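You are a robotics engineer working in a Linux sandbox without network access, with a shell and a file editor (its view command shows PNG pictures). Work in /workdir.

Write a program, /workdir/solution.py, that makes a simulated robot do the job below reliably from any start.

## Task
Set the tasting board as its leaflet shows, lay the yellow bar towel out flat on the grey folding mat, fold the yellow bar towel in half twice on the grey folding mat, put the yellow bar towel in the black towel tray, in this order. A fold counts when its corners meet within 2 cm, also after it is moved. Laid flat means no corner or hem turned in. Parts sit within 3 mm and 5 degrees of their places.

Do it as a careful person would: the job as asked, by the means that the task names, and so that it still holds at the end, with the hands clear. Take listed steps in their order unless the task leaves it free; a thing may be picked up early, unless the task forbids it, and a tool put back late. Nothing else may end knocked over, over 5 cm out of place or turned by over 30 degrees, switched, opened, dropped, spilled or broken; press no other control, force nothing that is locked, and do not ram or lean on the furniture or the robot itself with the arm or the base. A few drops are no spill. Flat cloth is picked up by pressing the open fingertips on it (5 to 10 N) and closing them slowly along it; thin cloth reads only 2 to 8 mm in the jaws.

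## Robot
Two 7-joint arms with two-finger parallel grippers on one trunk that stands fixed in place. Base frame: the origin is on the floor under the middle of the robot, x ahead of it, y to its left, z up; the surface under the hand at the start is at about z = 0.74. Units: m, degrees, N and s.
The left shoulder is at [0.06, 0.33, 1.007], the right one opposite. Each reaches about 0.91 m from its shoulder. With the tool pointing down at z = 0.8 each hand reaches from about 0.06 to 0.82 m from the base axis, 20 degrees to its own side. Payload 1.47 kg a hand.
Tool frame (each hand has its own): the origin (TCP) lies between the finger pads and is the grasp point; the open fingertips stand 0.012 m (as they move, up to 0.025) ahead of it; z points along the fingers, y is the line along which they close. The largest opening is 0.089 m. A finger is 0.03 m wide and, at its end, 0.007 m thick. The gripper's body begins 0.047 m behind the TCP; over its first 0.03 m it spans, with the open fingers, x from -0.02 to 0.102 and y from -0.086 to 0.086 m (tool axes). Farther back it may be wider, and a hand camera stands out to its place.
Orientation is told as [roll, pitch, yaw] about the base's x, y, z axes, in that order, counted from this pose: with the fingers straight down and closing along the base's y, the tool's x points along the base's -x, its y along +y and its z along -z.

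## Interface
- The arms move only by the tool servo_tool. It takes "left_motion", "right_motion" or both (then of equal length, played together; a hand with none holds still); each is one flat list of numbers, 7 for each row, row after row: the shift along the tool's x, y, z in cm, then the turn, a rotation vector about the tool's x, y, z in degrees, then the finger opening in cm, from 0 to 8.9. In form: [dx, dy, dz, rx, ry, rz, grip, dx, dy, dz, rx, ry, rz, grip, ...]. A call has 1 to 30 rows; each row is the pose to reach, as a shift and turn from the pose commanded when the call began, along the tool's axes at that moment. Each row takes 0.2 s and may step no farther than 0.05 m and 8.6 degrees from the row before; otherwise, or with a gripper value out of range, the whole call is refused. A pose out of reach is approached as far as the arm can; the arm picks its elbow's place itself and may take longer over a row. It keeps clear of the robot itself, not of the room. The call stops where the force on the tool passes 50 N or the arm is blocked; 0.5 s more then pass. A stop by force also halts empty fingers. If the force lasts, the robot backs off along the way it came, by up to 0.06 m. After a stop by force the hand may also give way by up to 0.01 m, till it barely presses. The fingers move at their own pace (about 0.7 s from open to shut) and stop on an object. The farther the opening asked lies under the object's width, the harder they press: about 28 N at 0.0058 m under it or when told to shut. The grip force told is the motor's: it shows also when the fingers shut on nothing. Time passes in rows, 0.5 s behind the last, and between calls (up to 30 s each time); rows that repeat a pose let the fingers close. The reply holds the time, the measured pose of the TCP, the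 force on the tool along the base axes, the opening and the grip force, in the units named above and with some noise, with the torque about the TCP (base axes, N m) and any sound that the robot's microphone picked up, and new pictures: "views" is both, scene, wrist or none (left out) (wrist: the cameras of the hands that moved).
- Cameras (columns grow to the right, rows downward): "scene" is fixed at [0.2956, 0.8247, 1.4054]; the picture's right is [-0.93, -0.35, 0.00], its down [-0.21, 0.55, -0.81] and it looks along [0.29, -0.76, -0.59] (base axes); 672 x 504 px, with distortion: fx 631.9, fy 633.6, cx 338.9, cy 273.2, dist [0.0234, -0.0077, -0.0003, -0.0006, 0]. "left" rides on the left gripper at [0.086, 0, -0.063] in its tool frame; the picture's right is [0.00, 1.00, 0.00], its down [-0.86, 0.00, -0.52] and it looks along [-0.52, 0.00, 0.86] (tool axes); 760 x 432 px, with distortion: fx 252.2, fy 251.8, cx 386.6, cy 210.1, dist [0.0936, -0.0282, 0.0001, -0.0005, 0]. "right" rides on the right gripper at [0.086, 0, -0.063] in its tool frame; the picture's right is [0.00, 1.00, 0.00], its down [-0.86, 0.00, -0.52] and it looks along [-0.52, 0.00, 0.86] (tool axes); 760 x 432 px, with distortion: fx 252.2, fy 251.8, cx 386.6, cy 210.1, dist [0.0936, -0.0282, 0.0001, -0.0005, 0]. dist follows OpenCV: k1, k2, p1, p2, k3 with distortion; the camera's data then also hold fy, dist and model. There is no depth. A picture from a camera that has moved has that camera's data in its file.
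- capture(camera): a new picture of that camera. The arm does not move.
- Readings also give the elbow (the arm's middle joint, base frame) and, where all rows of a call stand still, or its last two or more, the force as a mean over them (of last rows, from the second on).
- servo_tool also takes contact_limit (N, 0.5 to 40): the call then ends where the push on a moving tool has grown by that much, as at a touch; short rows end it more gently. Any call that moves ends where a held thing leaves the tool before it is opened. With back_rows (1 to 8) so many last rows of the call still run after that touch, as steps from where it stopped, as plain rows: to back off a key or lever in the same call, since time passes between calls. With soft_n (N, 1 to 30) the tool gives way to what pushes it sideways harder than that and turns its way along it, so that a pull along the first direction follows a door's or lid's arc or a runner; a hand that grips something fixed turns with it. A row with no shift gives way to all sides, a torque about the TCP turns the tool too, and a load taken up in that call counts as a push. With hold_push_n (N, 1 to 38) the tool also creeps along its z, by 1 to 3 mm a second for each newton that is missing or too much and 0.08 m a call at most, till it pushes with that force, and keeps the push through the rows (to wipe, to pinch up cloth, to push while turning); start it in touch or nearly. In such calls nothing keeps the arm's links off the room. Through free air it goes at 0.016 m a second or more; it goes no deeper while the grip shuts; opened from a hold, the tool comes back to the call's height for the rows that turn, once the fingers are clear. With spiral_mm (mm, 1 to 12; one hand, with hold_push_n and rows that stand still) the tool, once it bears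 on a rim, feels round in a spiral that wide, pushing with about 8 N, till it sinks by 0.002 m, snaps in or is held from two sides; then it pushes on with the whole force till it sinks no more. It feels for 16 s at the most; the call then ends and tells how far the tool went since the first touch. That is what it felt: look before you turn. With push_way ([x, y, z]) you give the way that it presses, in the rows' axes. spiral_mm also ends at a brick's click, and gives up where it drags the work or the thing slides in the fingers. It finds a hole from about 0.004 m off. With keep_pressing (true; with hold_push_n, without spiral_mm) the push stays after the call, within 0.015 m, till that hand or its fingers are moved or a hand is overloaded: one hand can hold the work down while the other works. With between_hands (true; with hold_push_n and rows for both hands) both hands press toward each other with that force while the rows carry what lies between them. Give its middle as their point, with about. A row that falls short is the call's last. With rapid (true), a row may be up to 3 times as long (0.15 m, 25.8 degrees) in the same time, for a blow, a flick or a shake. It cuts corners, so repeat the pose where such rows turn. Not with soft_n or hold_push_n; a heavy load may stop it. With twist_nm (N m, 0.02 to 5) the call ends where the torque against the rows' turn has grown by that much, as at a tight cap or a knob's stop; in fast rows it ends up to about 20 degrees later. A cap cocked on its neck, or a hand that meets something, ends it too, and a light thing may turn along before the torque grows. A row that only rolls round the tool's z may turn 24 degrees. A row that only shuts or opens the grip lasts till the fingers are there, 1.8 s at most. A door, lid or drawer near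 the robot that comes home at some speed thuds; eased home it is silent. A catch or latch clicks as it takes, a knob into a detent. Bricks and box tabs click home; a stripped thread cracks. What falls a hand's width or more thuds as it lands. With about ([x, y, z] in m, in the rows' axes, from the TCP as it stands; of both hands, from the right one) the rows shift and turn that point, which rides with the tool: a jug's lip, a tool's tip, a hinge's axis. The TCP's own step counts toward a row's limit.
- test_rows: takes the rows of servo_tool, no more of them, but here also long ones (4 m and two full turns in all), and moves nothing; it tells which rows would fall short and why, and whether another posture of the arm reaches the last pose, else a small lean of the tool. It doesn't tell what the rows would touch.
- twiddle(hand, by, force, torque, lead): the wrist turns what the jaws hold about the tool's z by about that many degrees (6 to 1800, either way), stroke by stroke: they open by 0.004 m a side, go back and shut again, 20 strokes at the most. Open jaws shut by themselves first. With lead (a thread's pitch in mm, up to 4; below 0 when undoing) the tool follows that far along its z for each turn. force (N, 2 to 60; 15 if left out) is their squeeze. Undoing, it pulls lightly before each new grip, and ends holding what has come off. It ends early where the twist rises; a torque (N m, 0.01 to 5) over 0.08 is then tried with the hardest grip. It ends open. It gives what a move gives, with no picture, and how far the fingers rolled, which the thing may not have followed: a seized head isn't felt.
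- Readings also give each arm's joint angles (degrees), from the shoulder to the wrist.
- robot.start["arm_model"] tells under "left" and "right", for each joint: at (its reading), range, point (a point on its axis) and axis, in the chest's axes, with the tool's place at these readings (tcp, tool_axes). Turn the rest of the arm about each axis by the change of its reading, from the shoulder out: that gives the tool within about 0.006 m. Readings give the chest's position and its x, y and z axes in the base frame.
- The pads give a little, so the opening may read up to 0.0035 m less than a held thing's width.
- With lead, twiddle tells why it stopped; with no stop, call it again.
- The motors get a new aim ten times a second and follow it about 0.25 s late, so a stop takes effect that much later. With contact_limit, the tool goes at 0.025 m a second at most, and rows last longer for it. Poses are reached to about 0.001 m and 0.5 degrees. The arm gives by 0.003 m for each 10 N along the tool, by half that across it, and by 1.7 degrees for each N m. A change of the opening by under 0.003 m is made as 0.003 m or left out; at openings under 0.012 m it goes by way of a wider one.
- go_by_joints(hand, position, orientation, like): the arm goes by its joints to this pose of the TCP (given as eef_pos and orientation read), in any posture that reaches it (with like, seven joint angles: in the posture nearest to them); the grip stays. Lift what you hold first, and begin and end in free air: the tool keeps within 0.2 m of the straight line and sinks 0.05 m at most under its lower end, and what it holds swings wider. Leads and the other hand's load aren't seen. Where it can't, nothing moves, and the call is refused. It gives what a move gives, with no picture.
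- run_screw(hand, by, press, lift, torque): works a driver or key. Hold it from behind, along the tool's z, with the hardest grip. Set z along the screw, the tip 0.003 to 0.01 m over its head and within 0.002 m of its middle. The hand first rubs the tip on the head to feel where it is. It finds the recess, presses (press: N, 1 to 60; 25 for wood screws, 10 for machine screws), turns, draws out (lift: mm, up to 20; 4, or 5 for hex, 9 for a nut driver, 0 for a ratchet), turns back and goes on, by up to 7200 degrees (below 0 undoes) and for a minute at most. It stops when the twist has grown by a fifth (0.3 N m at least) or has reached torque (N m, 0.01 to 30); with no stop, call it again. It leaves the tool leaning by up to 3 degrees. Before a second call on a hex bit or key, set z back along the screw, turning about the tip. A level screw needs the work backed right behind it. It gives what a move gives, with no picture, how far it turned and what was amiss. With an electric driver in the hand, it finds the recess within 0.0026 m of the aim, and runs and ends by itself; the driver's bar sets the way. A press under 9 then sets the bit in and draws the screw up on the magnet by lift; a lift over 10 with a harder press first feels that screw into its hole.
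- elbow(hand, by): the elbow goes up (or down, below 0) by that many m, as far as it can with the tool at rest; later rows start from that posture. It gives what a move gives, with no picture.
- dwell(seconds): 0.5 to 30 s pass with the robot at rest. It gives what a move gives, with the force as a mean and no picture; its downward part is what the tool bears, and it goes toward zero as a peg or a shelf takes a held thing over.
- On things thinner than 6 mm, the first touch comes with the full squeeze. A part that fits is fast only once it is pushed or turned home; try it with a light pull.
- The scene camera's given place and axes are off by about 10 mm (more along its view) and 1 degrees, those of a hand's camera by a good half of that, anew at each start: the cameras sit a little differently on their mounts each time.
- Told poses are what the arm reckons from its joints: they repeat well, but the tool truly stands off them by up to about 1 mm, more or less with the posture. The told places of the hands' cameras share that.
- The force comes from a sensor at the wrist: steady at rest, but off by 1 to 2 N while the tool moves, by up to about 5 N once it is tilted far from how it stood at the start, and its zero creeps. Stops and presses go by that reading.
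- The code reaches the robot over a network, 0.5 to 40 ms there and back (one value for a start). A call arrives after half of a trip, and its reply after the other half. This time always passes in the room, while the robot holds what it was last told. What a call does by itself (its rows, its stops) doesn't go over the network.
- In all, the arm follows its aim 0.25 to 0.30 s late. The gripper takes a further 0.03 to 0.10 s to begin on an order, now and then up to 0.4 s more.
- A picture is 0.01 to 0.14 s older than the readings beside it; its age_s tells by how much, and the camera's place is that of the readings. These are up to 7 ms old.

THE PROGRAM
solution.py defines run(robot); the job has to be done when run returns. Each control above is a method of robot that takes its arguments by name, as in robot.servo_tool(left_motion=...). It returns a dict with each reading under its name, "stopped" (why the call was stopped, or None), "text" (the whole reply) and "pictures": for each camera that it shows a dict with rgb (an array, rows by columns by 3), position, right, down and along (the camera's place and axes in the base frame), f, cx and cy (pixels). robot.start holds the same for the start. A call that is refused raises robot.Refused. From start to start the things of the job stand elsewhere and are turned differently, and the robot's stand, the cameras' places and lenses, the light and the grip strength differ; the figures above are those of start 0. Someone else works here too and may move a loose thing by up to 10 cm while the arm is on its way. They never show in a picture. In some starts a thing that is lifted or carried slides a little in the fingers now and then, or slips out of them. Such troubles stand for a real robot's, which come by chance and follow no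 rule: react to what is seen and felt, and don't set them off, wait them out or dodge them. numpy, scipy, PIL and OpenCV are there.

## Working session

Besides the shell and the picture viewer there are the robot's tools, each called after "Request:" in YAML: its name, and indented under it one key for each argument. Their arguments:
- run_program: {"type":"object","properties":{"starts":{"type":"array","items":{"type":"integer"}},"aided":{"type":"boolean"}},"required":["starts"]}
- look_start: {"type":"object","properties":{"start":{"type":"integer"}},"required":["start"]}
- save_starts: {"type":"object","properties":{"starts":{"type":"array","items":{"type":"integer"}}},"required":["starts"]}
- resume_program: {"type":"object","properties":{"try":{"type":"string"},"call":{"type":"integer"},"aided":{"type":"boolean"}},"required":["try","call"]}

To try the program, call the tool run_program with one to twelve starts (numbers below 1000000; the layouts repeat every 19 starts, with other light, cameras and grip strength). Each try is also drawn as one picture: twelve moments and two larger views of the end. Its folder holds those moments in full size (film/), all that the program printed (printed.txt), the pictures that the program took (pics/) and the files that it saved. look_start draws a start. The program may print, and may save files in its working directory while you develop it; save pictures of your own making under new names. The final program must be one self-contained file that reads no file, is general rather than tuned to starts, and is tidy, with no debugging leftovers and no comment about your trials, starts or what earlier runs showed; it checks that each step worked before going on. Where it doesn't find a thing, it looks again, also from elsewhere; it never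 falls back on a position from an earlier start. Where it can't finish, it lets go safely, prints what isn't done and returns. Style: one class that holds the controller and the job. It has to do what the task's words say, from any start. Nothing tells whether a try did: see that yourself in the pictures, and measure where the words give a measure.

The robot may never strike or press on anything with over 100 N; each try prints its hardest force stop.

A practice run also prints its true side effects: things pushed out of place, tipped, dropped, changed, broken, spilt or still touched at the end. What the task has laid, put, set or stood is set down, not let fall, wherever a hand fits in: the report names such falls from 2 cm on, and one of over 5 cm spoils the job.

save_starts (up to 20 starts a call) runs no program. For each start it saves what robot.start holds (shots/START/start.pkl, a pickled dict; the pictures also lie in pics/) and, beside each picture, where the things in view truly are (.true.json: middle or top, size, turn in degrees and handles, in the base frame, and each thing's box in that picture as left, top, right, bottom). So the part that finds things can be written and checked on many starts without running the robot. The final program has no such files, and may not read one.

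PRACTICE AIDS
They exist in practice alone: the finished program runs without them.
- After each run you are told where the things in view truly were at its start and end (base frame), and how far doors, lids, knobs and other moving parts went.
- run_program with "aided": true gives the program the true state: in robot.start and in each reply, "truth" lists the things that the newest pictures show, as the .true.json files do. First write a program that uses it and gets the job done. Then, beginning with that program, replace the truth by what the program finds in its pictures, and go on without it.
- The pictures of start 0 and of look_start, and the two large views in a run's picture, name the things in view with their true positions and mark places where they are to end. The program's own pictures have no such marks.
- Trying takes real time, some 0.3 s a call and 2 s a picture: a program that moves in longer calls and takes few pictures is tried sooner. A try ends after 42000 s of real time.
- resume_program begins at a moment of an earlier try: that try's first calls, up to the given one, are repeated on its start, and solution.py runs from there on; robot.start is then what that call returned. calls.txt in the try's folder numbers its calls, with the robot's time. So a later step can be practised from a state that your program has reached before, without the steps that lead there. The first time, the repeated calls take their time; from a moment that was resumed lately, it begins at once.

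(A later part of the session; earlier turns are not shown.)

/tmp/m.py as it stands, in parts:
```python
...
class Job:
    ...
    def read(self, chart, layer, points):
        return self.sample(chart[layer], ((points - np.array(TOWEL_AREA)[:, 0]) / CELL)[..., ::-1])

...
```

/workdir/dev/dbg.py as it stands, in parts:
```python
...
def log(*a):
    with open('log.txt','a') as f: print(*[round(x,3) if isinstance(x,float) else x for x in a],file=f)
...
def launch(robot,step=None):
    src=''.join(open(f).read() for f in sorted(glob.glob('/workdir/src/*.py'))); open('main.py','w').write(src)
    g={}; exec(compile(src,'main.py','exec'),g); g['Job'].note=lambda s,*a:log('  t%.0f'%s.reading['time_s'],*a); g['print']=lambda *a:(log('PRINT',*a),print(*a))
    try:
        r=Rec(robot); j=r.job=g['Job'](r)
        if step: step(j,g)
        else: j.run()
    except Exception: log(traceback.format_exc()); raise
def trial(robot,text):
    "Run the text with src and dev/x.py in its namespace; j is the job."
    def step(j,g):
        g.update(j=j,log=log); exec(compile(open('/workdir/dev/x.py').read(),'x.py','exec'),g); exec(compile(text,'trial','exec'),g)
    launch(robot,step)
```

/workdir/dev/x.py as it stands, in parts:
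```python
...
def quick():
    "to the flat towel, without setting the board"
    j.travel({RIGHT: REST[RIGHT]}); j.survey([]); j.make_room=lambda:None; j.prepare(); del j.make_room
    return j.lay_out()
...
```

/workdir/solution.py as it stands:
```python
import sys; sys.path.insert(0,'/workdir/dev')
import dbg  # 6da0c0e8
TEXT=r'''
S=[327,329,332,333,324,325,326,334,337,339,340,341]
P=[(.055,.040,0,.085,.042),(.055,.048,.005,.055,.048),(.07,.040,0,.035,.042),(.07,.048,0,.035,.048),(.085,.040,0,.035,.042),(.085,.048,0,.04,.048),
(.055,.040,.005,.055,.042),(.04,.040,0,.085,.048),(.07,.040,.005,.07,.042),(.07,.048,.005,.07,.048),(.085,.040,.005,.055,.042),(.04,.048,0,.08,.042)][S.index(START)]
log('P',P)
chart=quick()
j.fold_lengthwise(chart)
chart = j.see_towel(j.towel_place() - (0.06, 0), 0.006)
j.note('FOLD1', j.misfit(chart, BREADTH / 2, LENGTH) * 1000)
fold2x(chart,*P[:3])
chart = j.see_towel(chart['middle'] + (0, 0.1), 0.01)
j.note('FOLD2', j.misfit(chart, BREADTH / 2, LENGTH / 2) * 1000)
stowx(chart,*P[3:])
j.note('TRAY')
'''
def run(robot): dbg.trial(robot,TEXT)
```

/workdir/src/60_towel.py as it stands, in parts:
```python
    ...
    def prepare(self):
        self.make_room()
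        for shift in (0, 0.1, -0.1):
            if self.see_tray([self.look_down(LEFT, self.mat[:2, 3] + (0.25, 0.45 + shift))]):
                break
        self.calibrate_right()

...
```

```bash
cd /workdir; cat src/00_head.py src/20_arms.py src/50_cloth.py
```

```text
"""Set the tasting board, then lay out, fold and stow the bar towel."""
import itertools

import cv2
import numpy as np
from numpy.linalg import norm
from scipy import ndimage
from scipy.spatial.transform import Rotation

LEFT, RIGHT = 'left', 'right'
HANDS = (LEFT, RIGHT)
SIDE = {LEFT: 1, RIGHT: -1}
SHOULDER = {hand: np.array([0.06, 0.33 * SIDE[hand]]) for hand in HANDS}
TABLE = 0.74
OPEN = 0.089
REACH = 0.705   # How far from its shoulder a hand works on the table.
PLAY = 0.017    # How much wider than a part the fingers open to pass it.


Mishap = RuntimeError


def vec(*values):
    return np.array(values, float)


def unit(heading):
    return vec(np.cos(np.radians(heading)), np.sin(np.radians(heading)))


def heading(v):
    return float(np.degrees(np.arctan2(v[1], v[0])))


def wrap(angle, period=360):
    return (angle + period / 2) % period - period / 2


def diagonal(corner):
    """The heading from a corner of the towel into the cloth."""
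    return corner['long'] + wrap(corner['short'] - corner['long']) / 2


def ramp(x, zero, one):
    return np.clip((x - zero) / (one - zero), 0, 1)


def frame(xy, yaw=0.0, z=TABLE):
    """4 x 4 pose of an upright thing."""
    pose = np.eye(4)
    pose[:3, :3] = Rotation.from_euler('z', yaw, degrees=True).as_matrix()
    pose[:3, 3] = xy[0], xy[1], z
    return pose


def carry(pose, points):
    return np.asarray(points) @ pose[:3, :3].T + pose[:3, 3]


def circle(radius, z, x=0.0, y=0.0):
    turn = np.linspace(0, 2 * np.pi, 33)
    return np.stack([x + radius * np.cos(turn), y + radius * np.sin(turn), np.full(33, z)], 1)


def rectangle(half_x, half_y, z, x=0.0, y=0.0):
    return np.array([(x + i * half_x, y + j * half_y, z)
                     for i, j in ((1, 1), (-1, 1), (-1, -1), (1, -1), (1, 1))])


def block(half_x, half_y, foot, top, x=0.0, y=0.0):
    return np.vstack([rectangle(half_x, half_y, z, x, y)[:4] for z in (foot, top)])


def lathe(*profile, every=1):
    return np.vstack([circle(radius, z)[:-1:every] for radius, z in profile])


def aim(xy, z, yaw, lean=(0, 0)):
    """A hand's pose: place, turn about the vertical, and the way (degrees) that the fingers lean."""
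    return vec(xy[0], xy[1], z, yaw, *lean)


def matrix(pose):
    turn = Rotation.from_rotvec([pose[5], -pose[4], 0], degrees=True) * Rotation.from_euler('z', pose[3], degrees=True)
    tool = np.eye(4)
    tool[:3, :3], tool[:3, 3] = turn.as_matrix() * (-1, 1, -1), pose[:3]
    return tool


def unmatrix(tool, near):
    """The hand's pose for a 4 x 4 tool pose, with the yaw nearest to the given one."""
    lean = unit(heading(tool[:2, 2])) * np.degrees(np.arccos(np.clip(-tool[2, 2], -1, 1)))
    upright = Rotation.from_rotvec([-lean[1], lean[0], 0], degrees=True).apply(-tool[:3, 0])
    return aim(tool[:2, 3], tool[2, 3], near + wrap(heading(upright) - near), lean)


REST = {hand: aim((0.3, 0.45 * SIDE[hand]), 1.05, 200 * SIDE[hand]) for hand in HANDS}


def easy_yaw(hand, xy):
    """The middle of the wrist's range over this place; it turns 170 degrees to either side."""
    return heading(vec(*xy[:2]) - SHOULDER[hand]) + 180 * SIDE[hand]


def tip_length(width):
    return float(np.interp(width, *FINGERTIP))


class Job:
    """The arms' controller, the eyes and the steps of the job. A step that fails raises RuntimeError."""

    def __init__(self, robot):
        self.robot = robot
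        self.reading = robot.start
        self.grip = {hand: self.width(hand) for hand in HANDS}
        self.told = {hand: unmatrix(self.tool(hand), self.wrist_yaw(hand)) for hand in HANDS}
        self.mount = {hand: np.zeros(6) for hand in HANDS}
        self.dice = np.random.default_rng(0)
        self.board = self.mat = self.tray = None
        self.parts = {}
        self.held = None
        self.laid_corners = []

    # ------------------------------------------------------------------ arms

    def tool(self, hand):
        tool = np.eye(4)
        turn = Rotation.from_euler('xyz', self.reading[hand + '_orientation'], degrees=True)
        tool[:3, :3], tool[:3, 3] = turn.as_matrix() * (-1, 1, -1), self.reading[hand + '_eef_pos']
        return tool

    def wrist_yaw(self, hand):
        """Roughly the hand's yaw, counted through whole turns as the last joint stands."""
        return easy_yaw(hand, self.reading[hand + '_eef_pos']) + SIDE[hand] * self.reading[hand + '_joint angles'][6]

    def pose(self, hand):
        return unmatrix(self.tool(hand), self.told[hand][3])

    def shifted(self, hand, xy=(0, 0), up=0.0):
        return self.told[hand] + (*xy, up, 0, 0, 0)

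    def width(self, hand):
        return self.reading[hand + '_width']

    @staticmethod
    def rows(origin, steps):
        """The controller's rows for (pose, opening) steps."""
        rows = []
        for pose, width in steps:
            step = np.linalg.inv(matrix(origin)) @ matrix(pose)
            turn = Rotation.from_matrix(step[:3, :3]).as_rotvec(degrees=True)
            rows += [*step[:3, 3] * 100, *turn, np.clip(width * 100, 0, 8.9)]
        return [float(number) for number in rows]

    def play(self, steps, **options):
        """Run each hand's steps, all hands together. Returns whether they ran to their end."""
        for first in range(0, min(map(len, steps.values())), 30):
            batch = {hand: steps[hand][first:first + 30] for hand in steps}
            motions = {hand + '_motion': self.rows(self.told[hand], batch[hand]) for hand in steps}
            self.reading = self.robot.servo_tool(**motions, **options)
            ended = self.reading['stopped'] or 'out of reach' in self.reading['text']
            for hand in steps:
                goal, self.grip[hand] = batch[hand][-1]
                self.told[hand][3] = min((pose for pose, _ in batch[hand][::-1]),
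                                         key=lambda pose: norm(matrix(pose) - self.tool(hand)))[3]
                error = self.pose(hand) - goal
                self.told[hand] = goal + error * (1 if ended or options or norm(error[:3]) > 0.003 else 0.3)
            if ended:
                return False
        return True

    def steps(self, ways, pace=0.04, rest=0, ease=True):
        """Even steps from where the hands are through their waypoints, which they pass together."""
        knots = {hand: np.array([self.told[hand], *way]) for hand, way in ways.items()}
        legs = np.diff(list(knots.values()), axis=1)
        cost = np.maximum(norm(legs[..., :3], axis=2) / pace, norm(legs[..., 3:], axis=2) / 7.5).max(0) + 1e-6
        marks = np.r_[0, np.cumsum(cost)]
        speed = np.ones(int(np.ceil(marks[-1])))
        if ease and len(speed) > 1:
            speed = np.r_[0.25, 0.6, speed[2:], 0.75, 0.45, 0.15]
        times = np.r_[np.cumsum(speed) / speed.sum(), np.ones(rest)] * marks[-1]
        return {hand: [(pose, self.grip[hand]) for pose in np.stack([np.interp(times, marks, k) for k in way.T], 1)]
                for hand, way in knots.items()}

    def move(self, ways, pace=0.04, rest=0, grip=None):
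        if grip is not None:
            self.grip.update(dict.fromkeys(ways, grip))
        return self.play(self.steps(ways, pace, rest))

    def go(self, hand, *way, **options):
        return self.move({hand: way or [self.told[hand]]}, **options)

    def feel(self, hand, pose, force, pace=0.004):
        """Go toward a pose until something is touched. Returns whether it was."""
        self.play(self.steps({hand: [pose]}, pace, ease=False), contact_limit=force)
        return bool(self.reading['stopped'])

    def reaches(self, hand, *way):
        """Whether the hand can follow this way from where it is."""
        steps = self.steps({hand: way}, ease=False)[hand]
        steps = steps[::-1][::len(steps) // 30 + 1][::-1]
        reply = self.robot.test_rows(**{hand + '_motion': self.rows(self.told[hand], steps)})
        return 'would fall short' not in reply['text']

    def travel(self, goals, clear=0.93, grip=None):
        """Rise to a height that is clear of everything, cross over, and come down on the goals."""
        def high(pose):
            return pose if pose[2] >= clear else aim(pose, clear, pose[3])

        if self.move({hand: [high(self.told[hand]), high(goal), goal] for hand, goal in goals.items()}, rest=1, grip=grip):
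            return True
        if self.reading['stopped']:
            return False
        for hand, goal in goals.items():
            if norm(self.pose(hand) - goal) > 8 or norm(self.pose(hand)[:3] - goal[:3]) > 0.02:
                self.untangle(hand, goal[3])
                self.go(hand, high(goal), goal, rest=1)
        return all(norm(self.pose(hand)[:3] - goal[:3]) < 0.005 for hand, goal in goals.items())

    def untangle(self, hand, yaw):
        """Draw a hand that has fallen short toward its shoulder, and give its arm an easy posture."""
        way = heading(self.told[hand][:2] - SHOULDER[hand])
        xy = SHOULDER[hand] + 0.42 * unit(way)
        near = 0.8 * self.told[hand][:2] + 0.2 * xy
        self.go(hand, aim(near, max(self.told[hand][2], 0.9), self.told[hand][3]), aim(xy, 1.02, self.told[hand][3]))
        yaw = easy_yaw(hand, xy) + np.clip(yaw - easy_yaw(hand, xy), -150, 150)
        if self.pose(hand)[2] > 0.95:
            like = -way * SIDE[hand], -17, 0, 120, 0, 75, (yaw - easy_yaw(hand, xy)) * SIDE[hand]
            try:
                self.reading = self.robot.go_by_joints(hand=hand, position=[*map(float, xy), 1.02],
                                                       orientation=[0, 0, float(wrap(yaw))], like=list(map(float, like)))
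            except self.robot.Refused:
                return
            self.told[hand] = unmatrix(self.tool(hand), self.wrist_yaw(hand))

    # ------------------------------------------------------------------ seeing the towel

    def chart(self, view, height=0.003):
        """The towel as a view shows it, seen from above: maps of cloth, stripe and what is shown, and its outline."""
        def blur(image, size):
            return cv2.GaussianBlur(image.astype(np.float32), (0, 0), size / CELL)

        things = self.others() + [({'solids': [block(0.13, 0.055, 0, 0.024)]}, self.board)]
        shown = self.level(view, view['free'] & ~self.shadow(view, things, 0), TOWEL_AREA, height, CELL) > 0.99
        red, green, blue = cv2.split(self.level(view, view['image'], TOWEL_AREA, height, CELL))
        tint = blur((1.8 * green - 0.8 * red - blue) / (red + green + 20), 0.001) * (red > 0.9 * green) * shown
        yellow = ramp(tint / np.maximum(ndimage.maximum_filter(blur(tint, 0.003), 21), 0.11), 0.25, 0.75)
        core = ndimage.binary_opening(yellow > 0.9, iterations=2)
        near = blur(core, 0.008)
        light = np.minimum(*(colour * near / (blur(colour * core, 0.008) + 1e-3) for colour in (red, green)))
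        stripe = ramp(light, 0.8, 0.96) * (1 - yellow) * (near > 0.03) * shown
        labels, count = ndimage.label(ndimage.binary_closing(yellow + stripe > 0.5, iterations=2))
        inside = ndimage.binary_erosion(labels, iterations=3) & (stripe > 0.8)
        sizes = np.minimum(*(ndimage.sum(part, labels, range(1, count + 1)) * CELL ** 2 for part in (core, 6 * inside)))
        if not count or sizes.max() < 0.002:
            return None
        cloth = ndimage.binary_fill_holes(labels == sizes.argmax() + 1)
        rim, clear = cloth & ~ndimage.binary_erosion(cloth), ndimage.binary_erosion(shown, iterations=2)
        return {'cloth': cloth, 'stripe': np.float32(stripe * cloth), 'area': cloth.sum() * CELL ** 2,
                'rim': self.places(rim), 'free rim': self.places(rim & clear), 'middle': self.places(cloth).mean(0),
                'whole': clear[rim].mean() > 0.97}

    @staticmethod
    def places(mask):
        return np.argwhere(mask) * CELL + np.array(TOWEL_AREA)[:, 0]

    def read(self, chart, layer, points):
        return self.sample(chart[layer], ((points - np.array(TOWEL_AREA)[:, 0]) / CELL)[..., ::-1])

    def corners(self, chart):
        """The towel's own corners that lie open, told from folds by how the stripes end; the surest first.

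        Each has its tip, the headings of its long and short hem, and a score.
        """
        def mean(layer, start, end, offsets):
            return np.max([self.read(chart, layer, ends[:, None] + np.linspace((start, v), (end, v), 7) @ axes).mean(1)
                           for v in offsets], 0)

        stripe = cv2.GaussianBlur(chart['stripe'], (0, 0), 1.5)
        slope = (cv2.Sobel(stripe, -1, 0, 1) + 1j * cv2.Sobel(stripe, -1, 1, 0)) ** 2
        grain = np.degrees(np.angle(-ndimage.gaussian_filter(slope, 4)))[stripe > 0.7] / 2
        longs = np.tile(np.r_[grain, grain + 180], 2)
        shorts = longs + np.repeat((90, -90), len(longs) // 2)
        axes = np.stack([unit(longs).T, unit(shorts).T], 1)
        ends = np.tile(self.places(stripe > 0.7), (4, 1)) - 0.022 * axes[:, 0]
        if not len(ends):
            return []
        scores = np.prod([ramp(mean(layer, *lines), wrong, right) for layer, wrong, right, *lines in CORNER], 0)
        beyond = mean('cloth', -0.016, -0.008, [0, 0.02]), mean('cloth', 0.005, 0.05, [-0.032])
        scores *= 1 - 0.7 * abs(beyond[0] - beyond[1])
        corners = []
        while scores.max() > 0.2:
            i = scores.argmax()
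            near = norm(ends - ends[i], axis=1) < 0.03
            tip = ends[near & (scores > 0.8 * scores[i]) & ((axes * axes[i]).sum((1, 2)) > 1.8)].mean(0) - 0.0145 * axes[i, 1]
            on_top = min(beyond[0][i], beyond[1][i]) > 0.5
            corners.append({'tip': tip if on_top else self.tip(chart, tip, (longs[i] + shorts[i]) / 2, 0.025),
                            'long': longs[i], 'short': shorts[i], 'score': scores[i], 'on top': on_top})
            scores[near] = 0
        return corners

    @staticmethod
    def tip(chart, near, inward, radius):
        """The point of the outline near a place that stands out farthest against a heading."""
        rim = chart['rim'][norm(chart['rim'] - near, axis=1) < radius]
        if not len(rim):
            return near
        depth = rim @ unit(inward)
        return rim[depth < depth.min() + 0.002].mean(0) - 0.002 * unit(inward)

    @staticmethod
    def edge(chart, near, inward):
        """Where the outline crosses a heading within 3 cm of a place."""
        depth, aside = ((chart['free rim'] - near) @ unit(way) for way in (inward, inward + 90))
        depth = depth[(abs(depth) < 0.03) & (abs(aside) < 0.015)]
        if len(depth) < 4:
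            raise Mishap('the towel is not where it was')
        return near + (np.median(depth) - CELL / 2) * unit(inward)

    def end(self, chart, corner, inset):
        """The point of the short edge at a corner that lies that far from the long hem."""
        along = 0.03 * unit(corner['long'])
        hem = self.edge(chart, corner['tip'] + along, corner['short'])
        return self.edge(chart, hem - along + inset * unit(corner['short']), corner['long'])

    def peak(self, chart, inward):
        """The outline's foremost point against a heading, as a corner, with how much blunter than square it is."""
        tip = self.tip(chart, chart['middle'], inward, 1)
        blunt = np.ptp(chart['rim'][(chart['rim'] - tip) @ unit(inward) < 0.01] @ unit(inward + 90)) / 2 - 0.01
        return {'tip': tip, 'long': inward + 45, 'short': inward - 45, 'blunt': blunt,
                'score': ramp(blunt, 0.06, 0), 'on top': False}

    def quad(self, chart):
        """The four corners of the outline: near left, far left, far right, near right."""
        turn = wrap(cv2.minAreaRect(chart['rim'].astype(np.float32))[2], 90)
        corners = [self.peak(chart, turn + inward) for inward in (-45, -135, 135, 45)]
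        for i, corner in enumerate(corners):
            sides = sorted((corners[k]['tip'] - corner['tip'] for k in (i - 1, i - 3)), key=norm)
            corner.update(short=heading(sides[0]), long=heading(sides[1]), score=max(corner['score'], 0.6))
        return corners

    def likely_corners(self, chart):
        """The corners that show as such, and the points of the outline, which may be corners that are rolled up."""
        if min(abs(self.misfit(chart, *sides)).max() for sides in ((BREADTH, LENGTH), (LENGTH, BREADTH))) < 0.05:
            return self.quad(chart)
        corners = [{**corner, 'score': corner['score'] ** (4 if corner['on top'] else 0.6)} for corner in self.corners(chart)]
        corners = [corner for corner in corners if corner['score'] > 0.66]
        for peak in sorted((self.peak(chart, inward) for inward in range(0, 360, 10)), key=lambda peak: peak['blunt']):
            if all(norm(peak['tip'] - corner['tip']) > 0.05 for corner in corners):
                known = any(norm(peak['tip'] - tip) < 0.045 for tip in self.laid_corners)
                peak['score'] *= 0.9 if known else 0.4
                corners += [peak, {**peak, 'long': peak['short'], 'short': peak['long']}]
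        return corners

    def misfit(self, chart, breadth, length):
        """How far the outline's sides and area are from those of a rectangle that lies across the robot's front."""
        tips = np.array([corner['tip'] for corner in self.quad(chart)])
        sides = norm(tips - np.roll(tips, -1, 0), axis=1)
        bulge = (chart['area'] - cv2.contourArea(tips.astype(np.float32))) / length
        return np.r_[sides - (breadth, length, breadth, length), bulge]

    def see_close(self, hand, height=0.003):
        """Chart what the hand's camera shows of the towel."""
        chart = self.chart(self.look(hand), height)
        if chart is None:
            raise Mishap('the towel is not where it was')
        return chart

    def look_down(self, hand, xy, height=1.1):
        """A view from above of a place, with the other hand out of the way."""
        offset = xy - (0.1, 0) - SHOULDER[hand]
        over = aim(SHOULDER[hand] + offset * min(1, 0.68 / norm(offset)), height, 180 * SIDE[hand], (25, 0))
        self.travel({**REST, hand: over}, grip=OPEN)
        return self.look(hand)

    def see_towel(self, near, height=0.003):
        """Chart the whole towel. It is looked for near a place first, then all over the table."""
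        for place in (near, *(self.mat[:2, 3] + shift for shift in ((0.2, 0), (0, 0), (0.15, -0.25), (0.15, 0.3)))):
            for _ in range(3):
                chart = self.chart(self.look_down(RIGHT if place[1] < 0.1 else LEFT, place), height)
                if chart is None:
                    break
                if chart['whole'] or norm(chart['middle'] - place) < 0.03:
                    return chart
                place = chart['middle']
        raise RuntimeError('cannot find the towel')

    def see_tray(self, views):
        pose = self.find_flat(views, TRAY, 0.3)
        self.tray = self.tray if pose is None else pose
        return pose is not None

    def calibrate_right(self):
        """Fit the right hand's camera to the board and the mat, as the left one has found them."""
        views = []
        for *shift, yaw, lean in ((0.1, 0.06, -90, 0), (0.08, -0.05, -180, 20), (0.12, 0.14, -180, 25), (0.1, -0.08, -270, 0)):
            self.travel({**REST, RIGHT: aim(self.mat[:2, 3] + shift, 1.07, yaw, (lean, 0))}, grip=OPEN)
            views.append(self.look(RIGHT))
        lines = [carry(pose, line) for shape, pose in ((BOARD, self.board), (MAT, self.mat)) for line in shape['lines']]
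        self.calibrate(views, {'solids': [], 'step': 0.006, 'lines': lines}, np.eye(4), np.zeros(6))
```

```bash
cd /workdir; python - <<'E'
import re
s=open('dev/x.py').read()
s=s.replace("j.make_room=lambda:None; j.prepare(); del j.make_room","Job.make_room=lambda s:None; j.prepare()")
open('dev/x.py','w').write(s)
s=open('dev/dbg.py').read()
s=s.replace("except Exception: log(traceback.format_exc()); raise","except Exception as e: log(traceback.format_exc()); print('EXC',repr(e)[:100])")
open('dev/dbg.py','w').write(s)
E
tail -20 runs/048_start327/log.txt; ls runs/048_start327 runs/048_start327/rec; grep -n "def survey" -A28 src/*.py
```

```text
  File "x.py", line 174, in quick
    j.travel({RIGHT: REST[RIGHT]}); j.survey([]); j.make_room=lambda:None; j.prepare(); del j.make_room
                                                                           ~~~~~~~~~^^
  File "main.py", line 1523, in prepare
    if self.see_tray([self.look_down(LEFT, self.mat[:2, 3] + (0.25, 0.45 + shift))]):
                      ~~~~~~~~~~~~~~^^^^^^^^^^^^^^^^^^^^^^^^^^^^^^^^^^^^^^^^^^^^^^
  File "main.py", line 1089, in look_down
    return self.look(hand)
           ~~~~~~~~~^^^^^^
  File "main.py", line 352, in look
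    return self.view(self.robot.capture(camera=camera)['pictures'][camera], camera)
                     ~~~~~~~~~~~~~~~~~~^^^^^^^^^^^^^^^
  File "/workdir/dev/dbg.py", line 16, in f
    out=getattr(s.r,name)(**kw); s.save(name,kw,out)
                                 ~~~~~~^^^^^^^^^^^^^
  File "/workdir/dev/dbg.py", line 12, in save
    if s.job and name=='capture': pickle.dump({k:v for k,v in s.job.__dict__.items() if k not in('robot','reading')},open('rec/state_%04d.pkl'%s.n,'wb'))
                                  ~~~~~~~~~~~^^^^^^^^^^^^^^^^^^^^^^^^^^^^^^^^^^^^^^^^^^^^^^^^^^^^^^^^^^^^^^^^^^^^^^^^^^^^^^^^^^^^^^^^^^^^^^^^^^^^^^^^^^^^
AttributeError: Can't get local object 'quick.<locals>.<lambda>'

runs/048_start327:
calls.txt
film
film.png
log.txt
main.py
pics
printed.txt
rec
solution.py

runs/048_start327/rec:
0000_start.pkl
0001_servo_tool.pkl
0002_servo_tool.pkl
0003_servo_tool.pkl
0004_capture.pkl
0005_servo_tool.pkl
0006_capture.pkl
0007_servo_tool.pkl
0008_capture.pkl
0009_servo_tool.pkl
0010_capture.pkl
0011_servo_tool.pkl
0012_capture.pkl
0013_servo_tool.pkl
0014_capture.pkl
0015_servo_tool.pkl
0016_capture.pkl
0017_servo_tool.pkl
0018_capture.pkl
state_0004.pkl
state_0006.pkl
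state_0008.pkl
state_0010.pkl
state_0012.pkl
state_0014.pkl
state_0016.pkl
state_0018.pkl
src/40_board.py:87:    def survey(self, wanted):
src/40_board.py-88-        """Find the board and the parts from above; look from other places too while a wanted one is missing."""
src/40_board.py-89-        views = []
src/40_board.py-90-        for shift, height in (((0, 0), 1.06), ((0.08, -0.1), 1.04), ((-0.04, 0.05), 1.02), ((0.15, 0), 1.08)):
src/40_board.py-91-            views = views[-2:]
src/40_board.py-92-            for *xy, yaw in ((0.38, 0.19, 90), (0.45, 0.12, 180), (0.45, 0.38, 180), (0.38, 0.40, 270)):
src/40_board.py-93-                self.travel({LEFT: aim(vec(*xy) + shift, height, yaw)}, grip=None if self.held else OPEN)
src/40_board.py-94-                views.append(self.look(LEFT))
src/40_board.py-95-            if not self.find_board(views):
src/40_board.py-96-                continue
src/40_board.py-97-            found = {name: self.find_part(views, name) for name in PARTS if not (self.held and self.held[0] == name)}
src/40_board.py-98-            self.parts = {name: pose for name, pose in found.items() if pose is not None}
src/40_board.py-99-            for name in [name for name in found if name not in self.parts]:
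src/40_board.py-100-                pose, share = self.search(views, name, PARTS_AREA)
src/40_board.py-101-                self.note('search', name, share, pose[:3, 3], pose[:3, 2])
src/40_board.py-102-                if share > 0.42:
src/40_board.py-103-                    self.parts[name] = pose
src/40_board.py-104-            if self.mat is None:
src/40_board.py-105-                self.mat = self.find_flat(views, MAT, 0.55)
src/40_board.py-106-            if self.mat is not None and all(name in self.parts for name in wanted):
src/40_board.py-107-                return views
src/40_board.py-108-        missing = [name for name in wanted if name not in self.parts] + ['board or the mat']
src/40_board.py-109-        raise RuntimeError(f'cannot find the {missing[0]}')
src/40_board.py-110-
src/40_board.py-111-    def grips(self, name):
src/40_board.py-112-        """The ways to take a part as it stands or lies: tool pose in the part's frame, width, and a bonus."""
src/40_board.py-113-        shape, down = PARTS[name][0], -self.parts[name][2, :3]
src/40_board.py-114-        if down[2] < -0.8:
src/40_board.py-115-            height = shape['hold'] + tip_length(shape['width'])
```

```bash
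cd /workdir; sed -i "s/import dbg  # .*/import dbg  # $(cat src/*.py dev/x.py dev/dbg.py | md5sum | cut -c1-8)/" solution.py; head -3 solution.py
```

```text
import sys; sys.path.insert(0,'/workdir/dev')
import dbg  # f3b17377
TEXT=r'''
```

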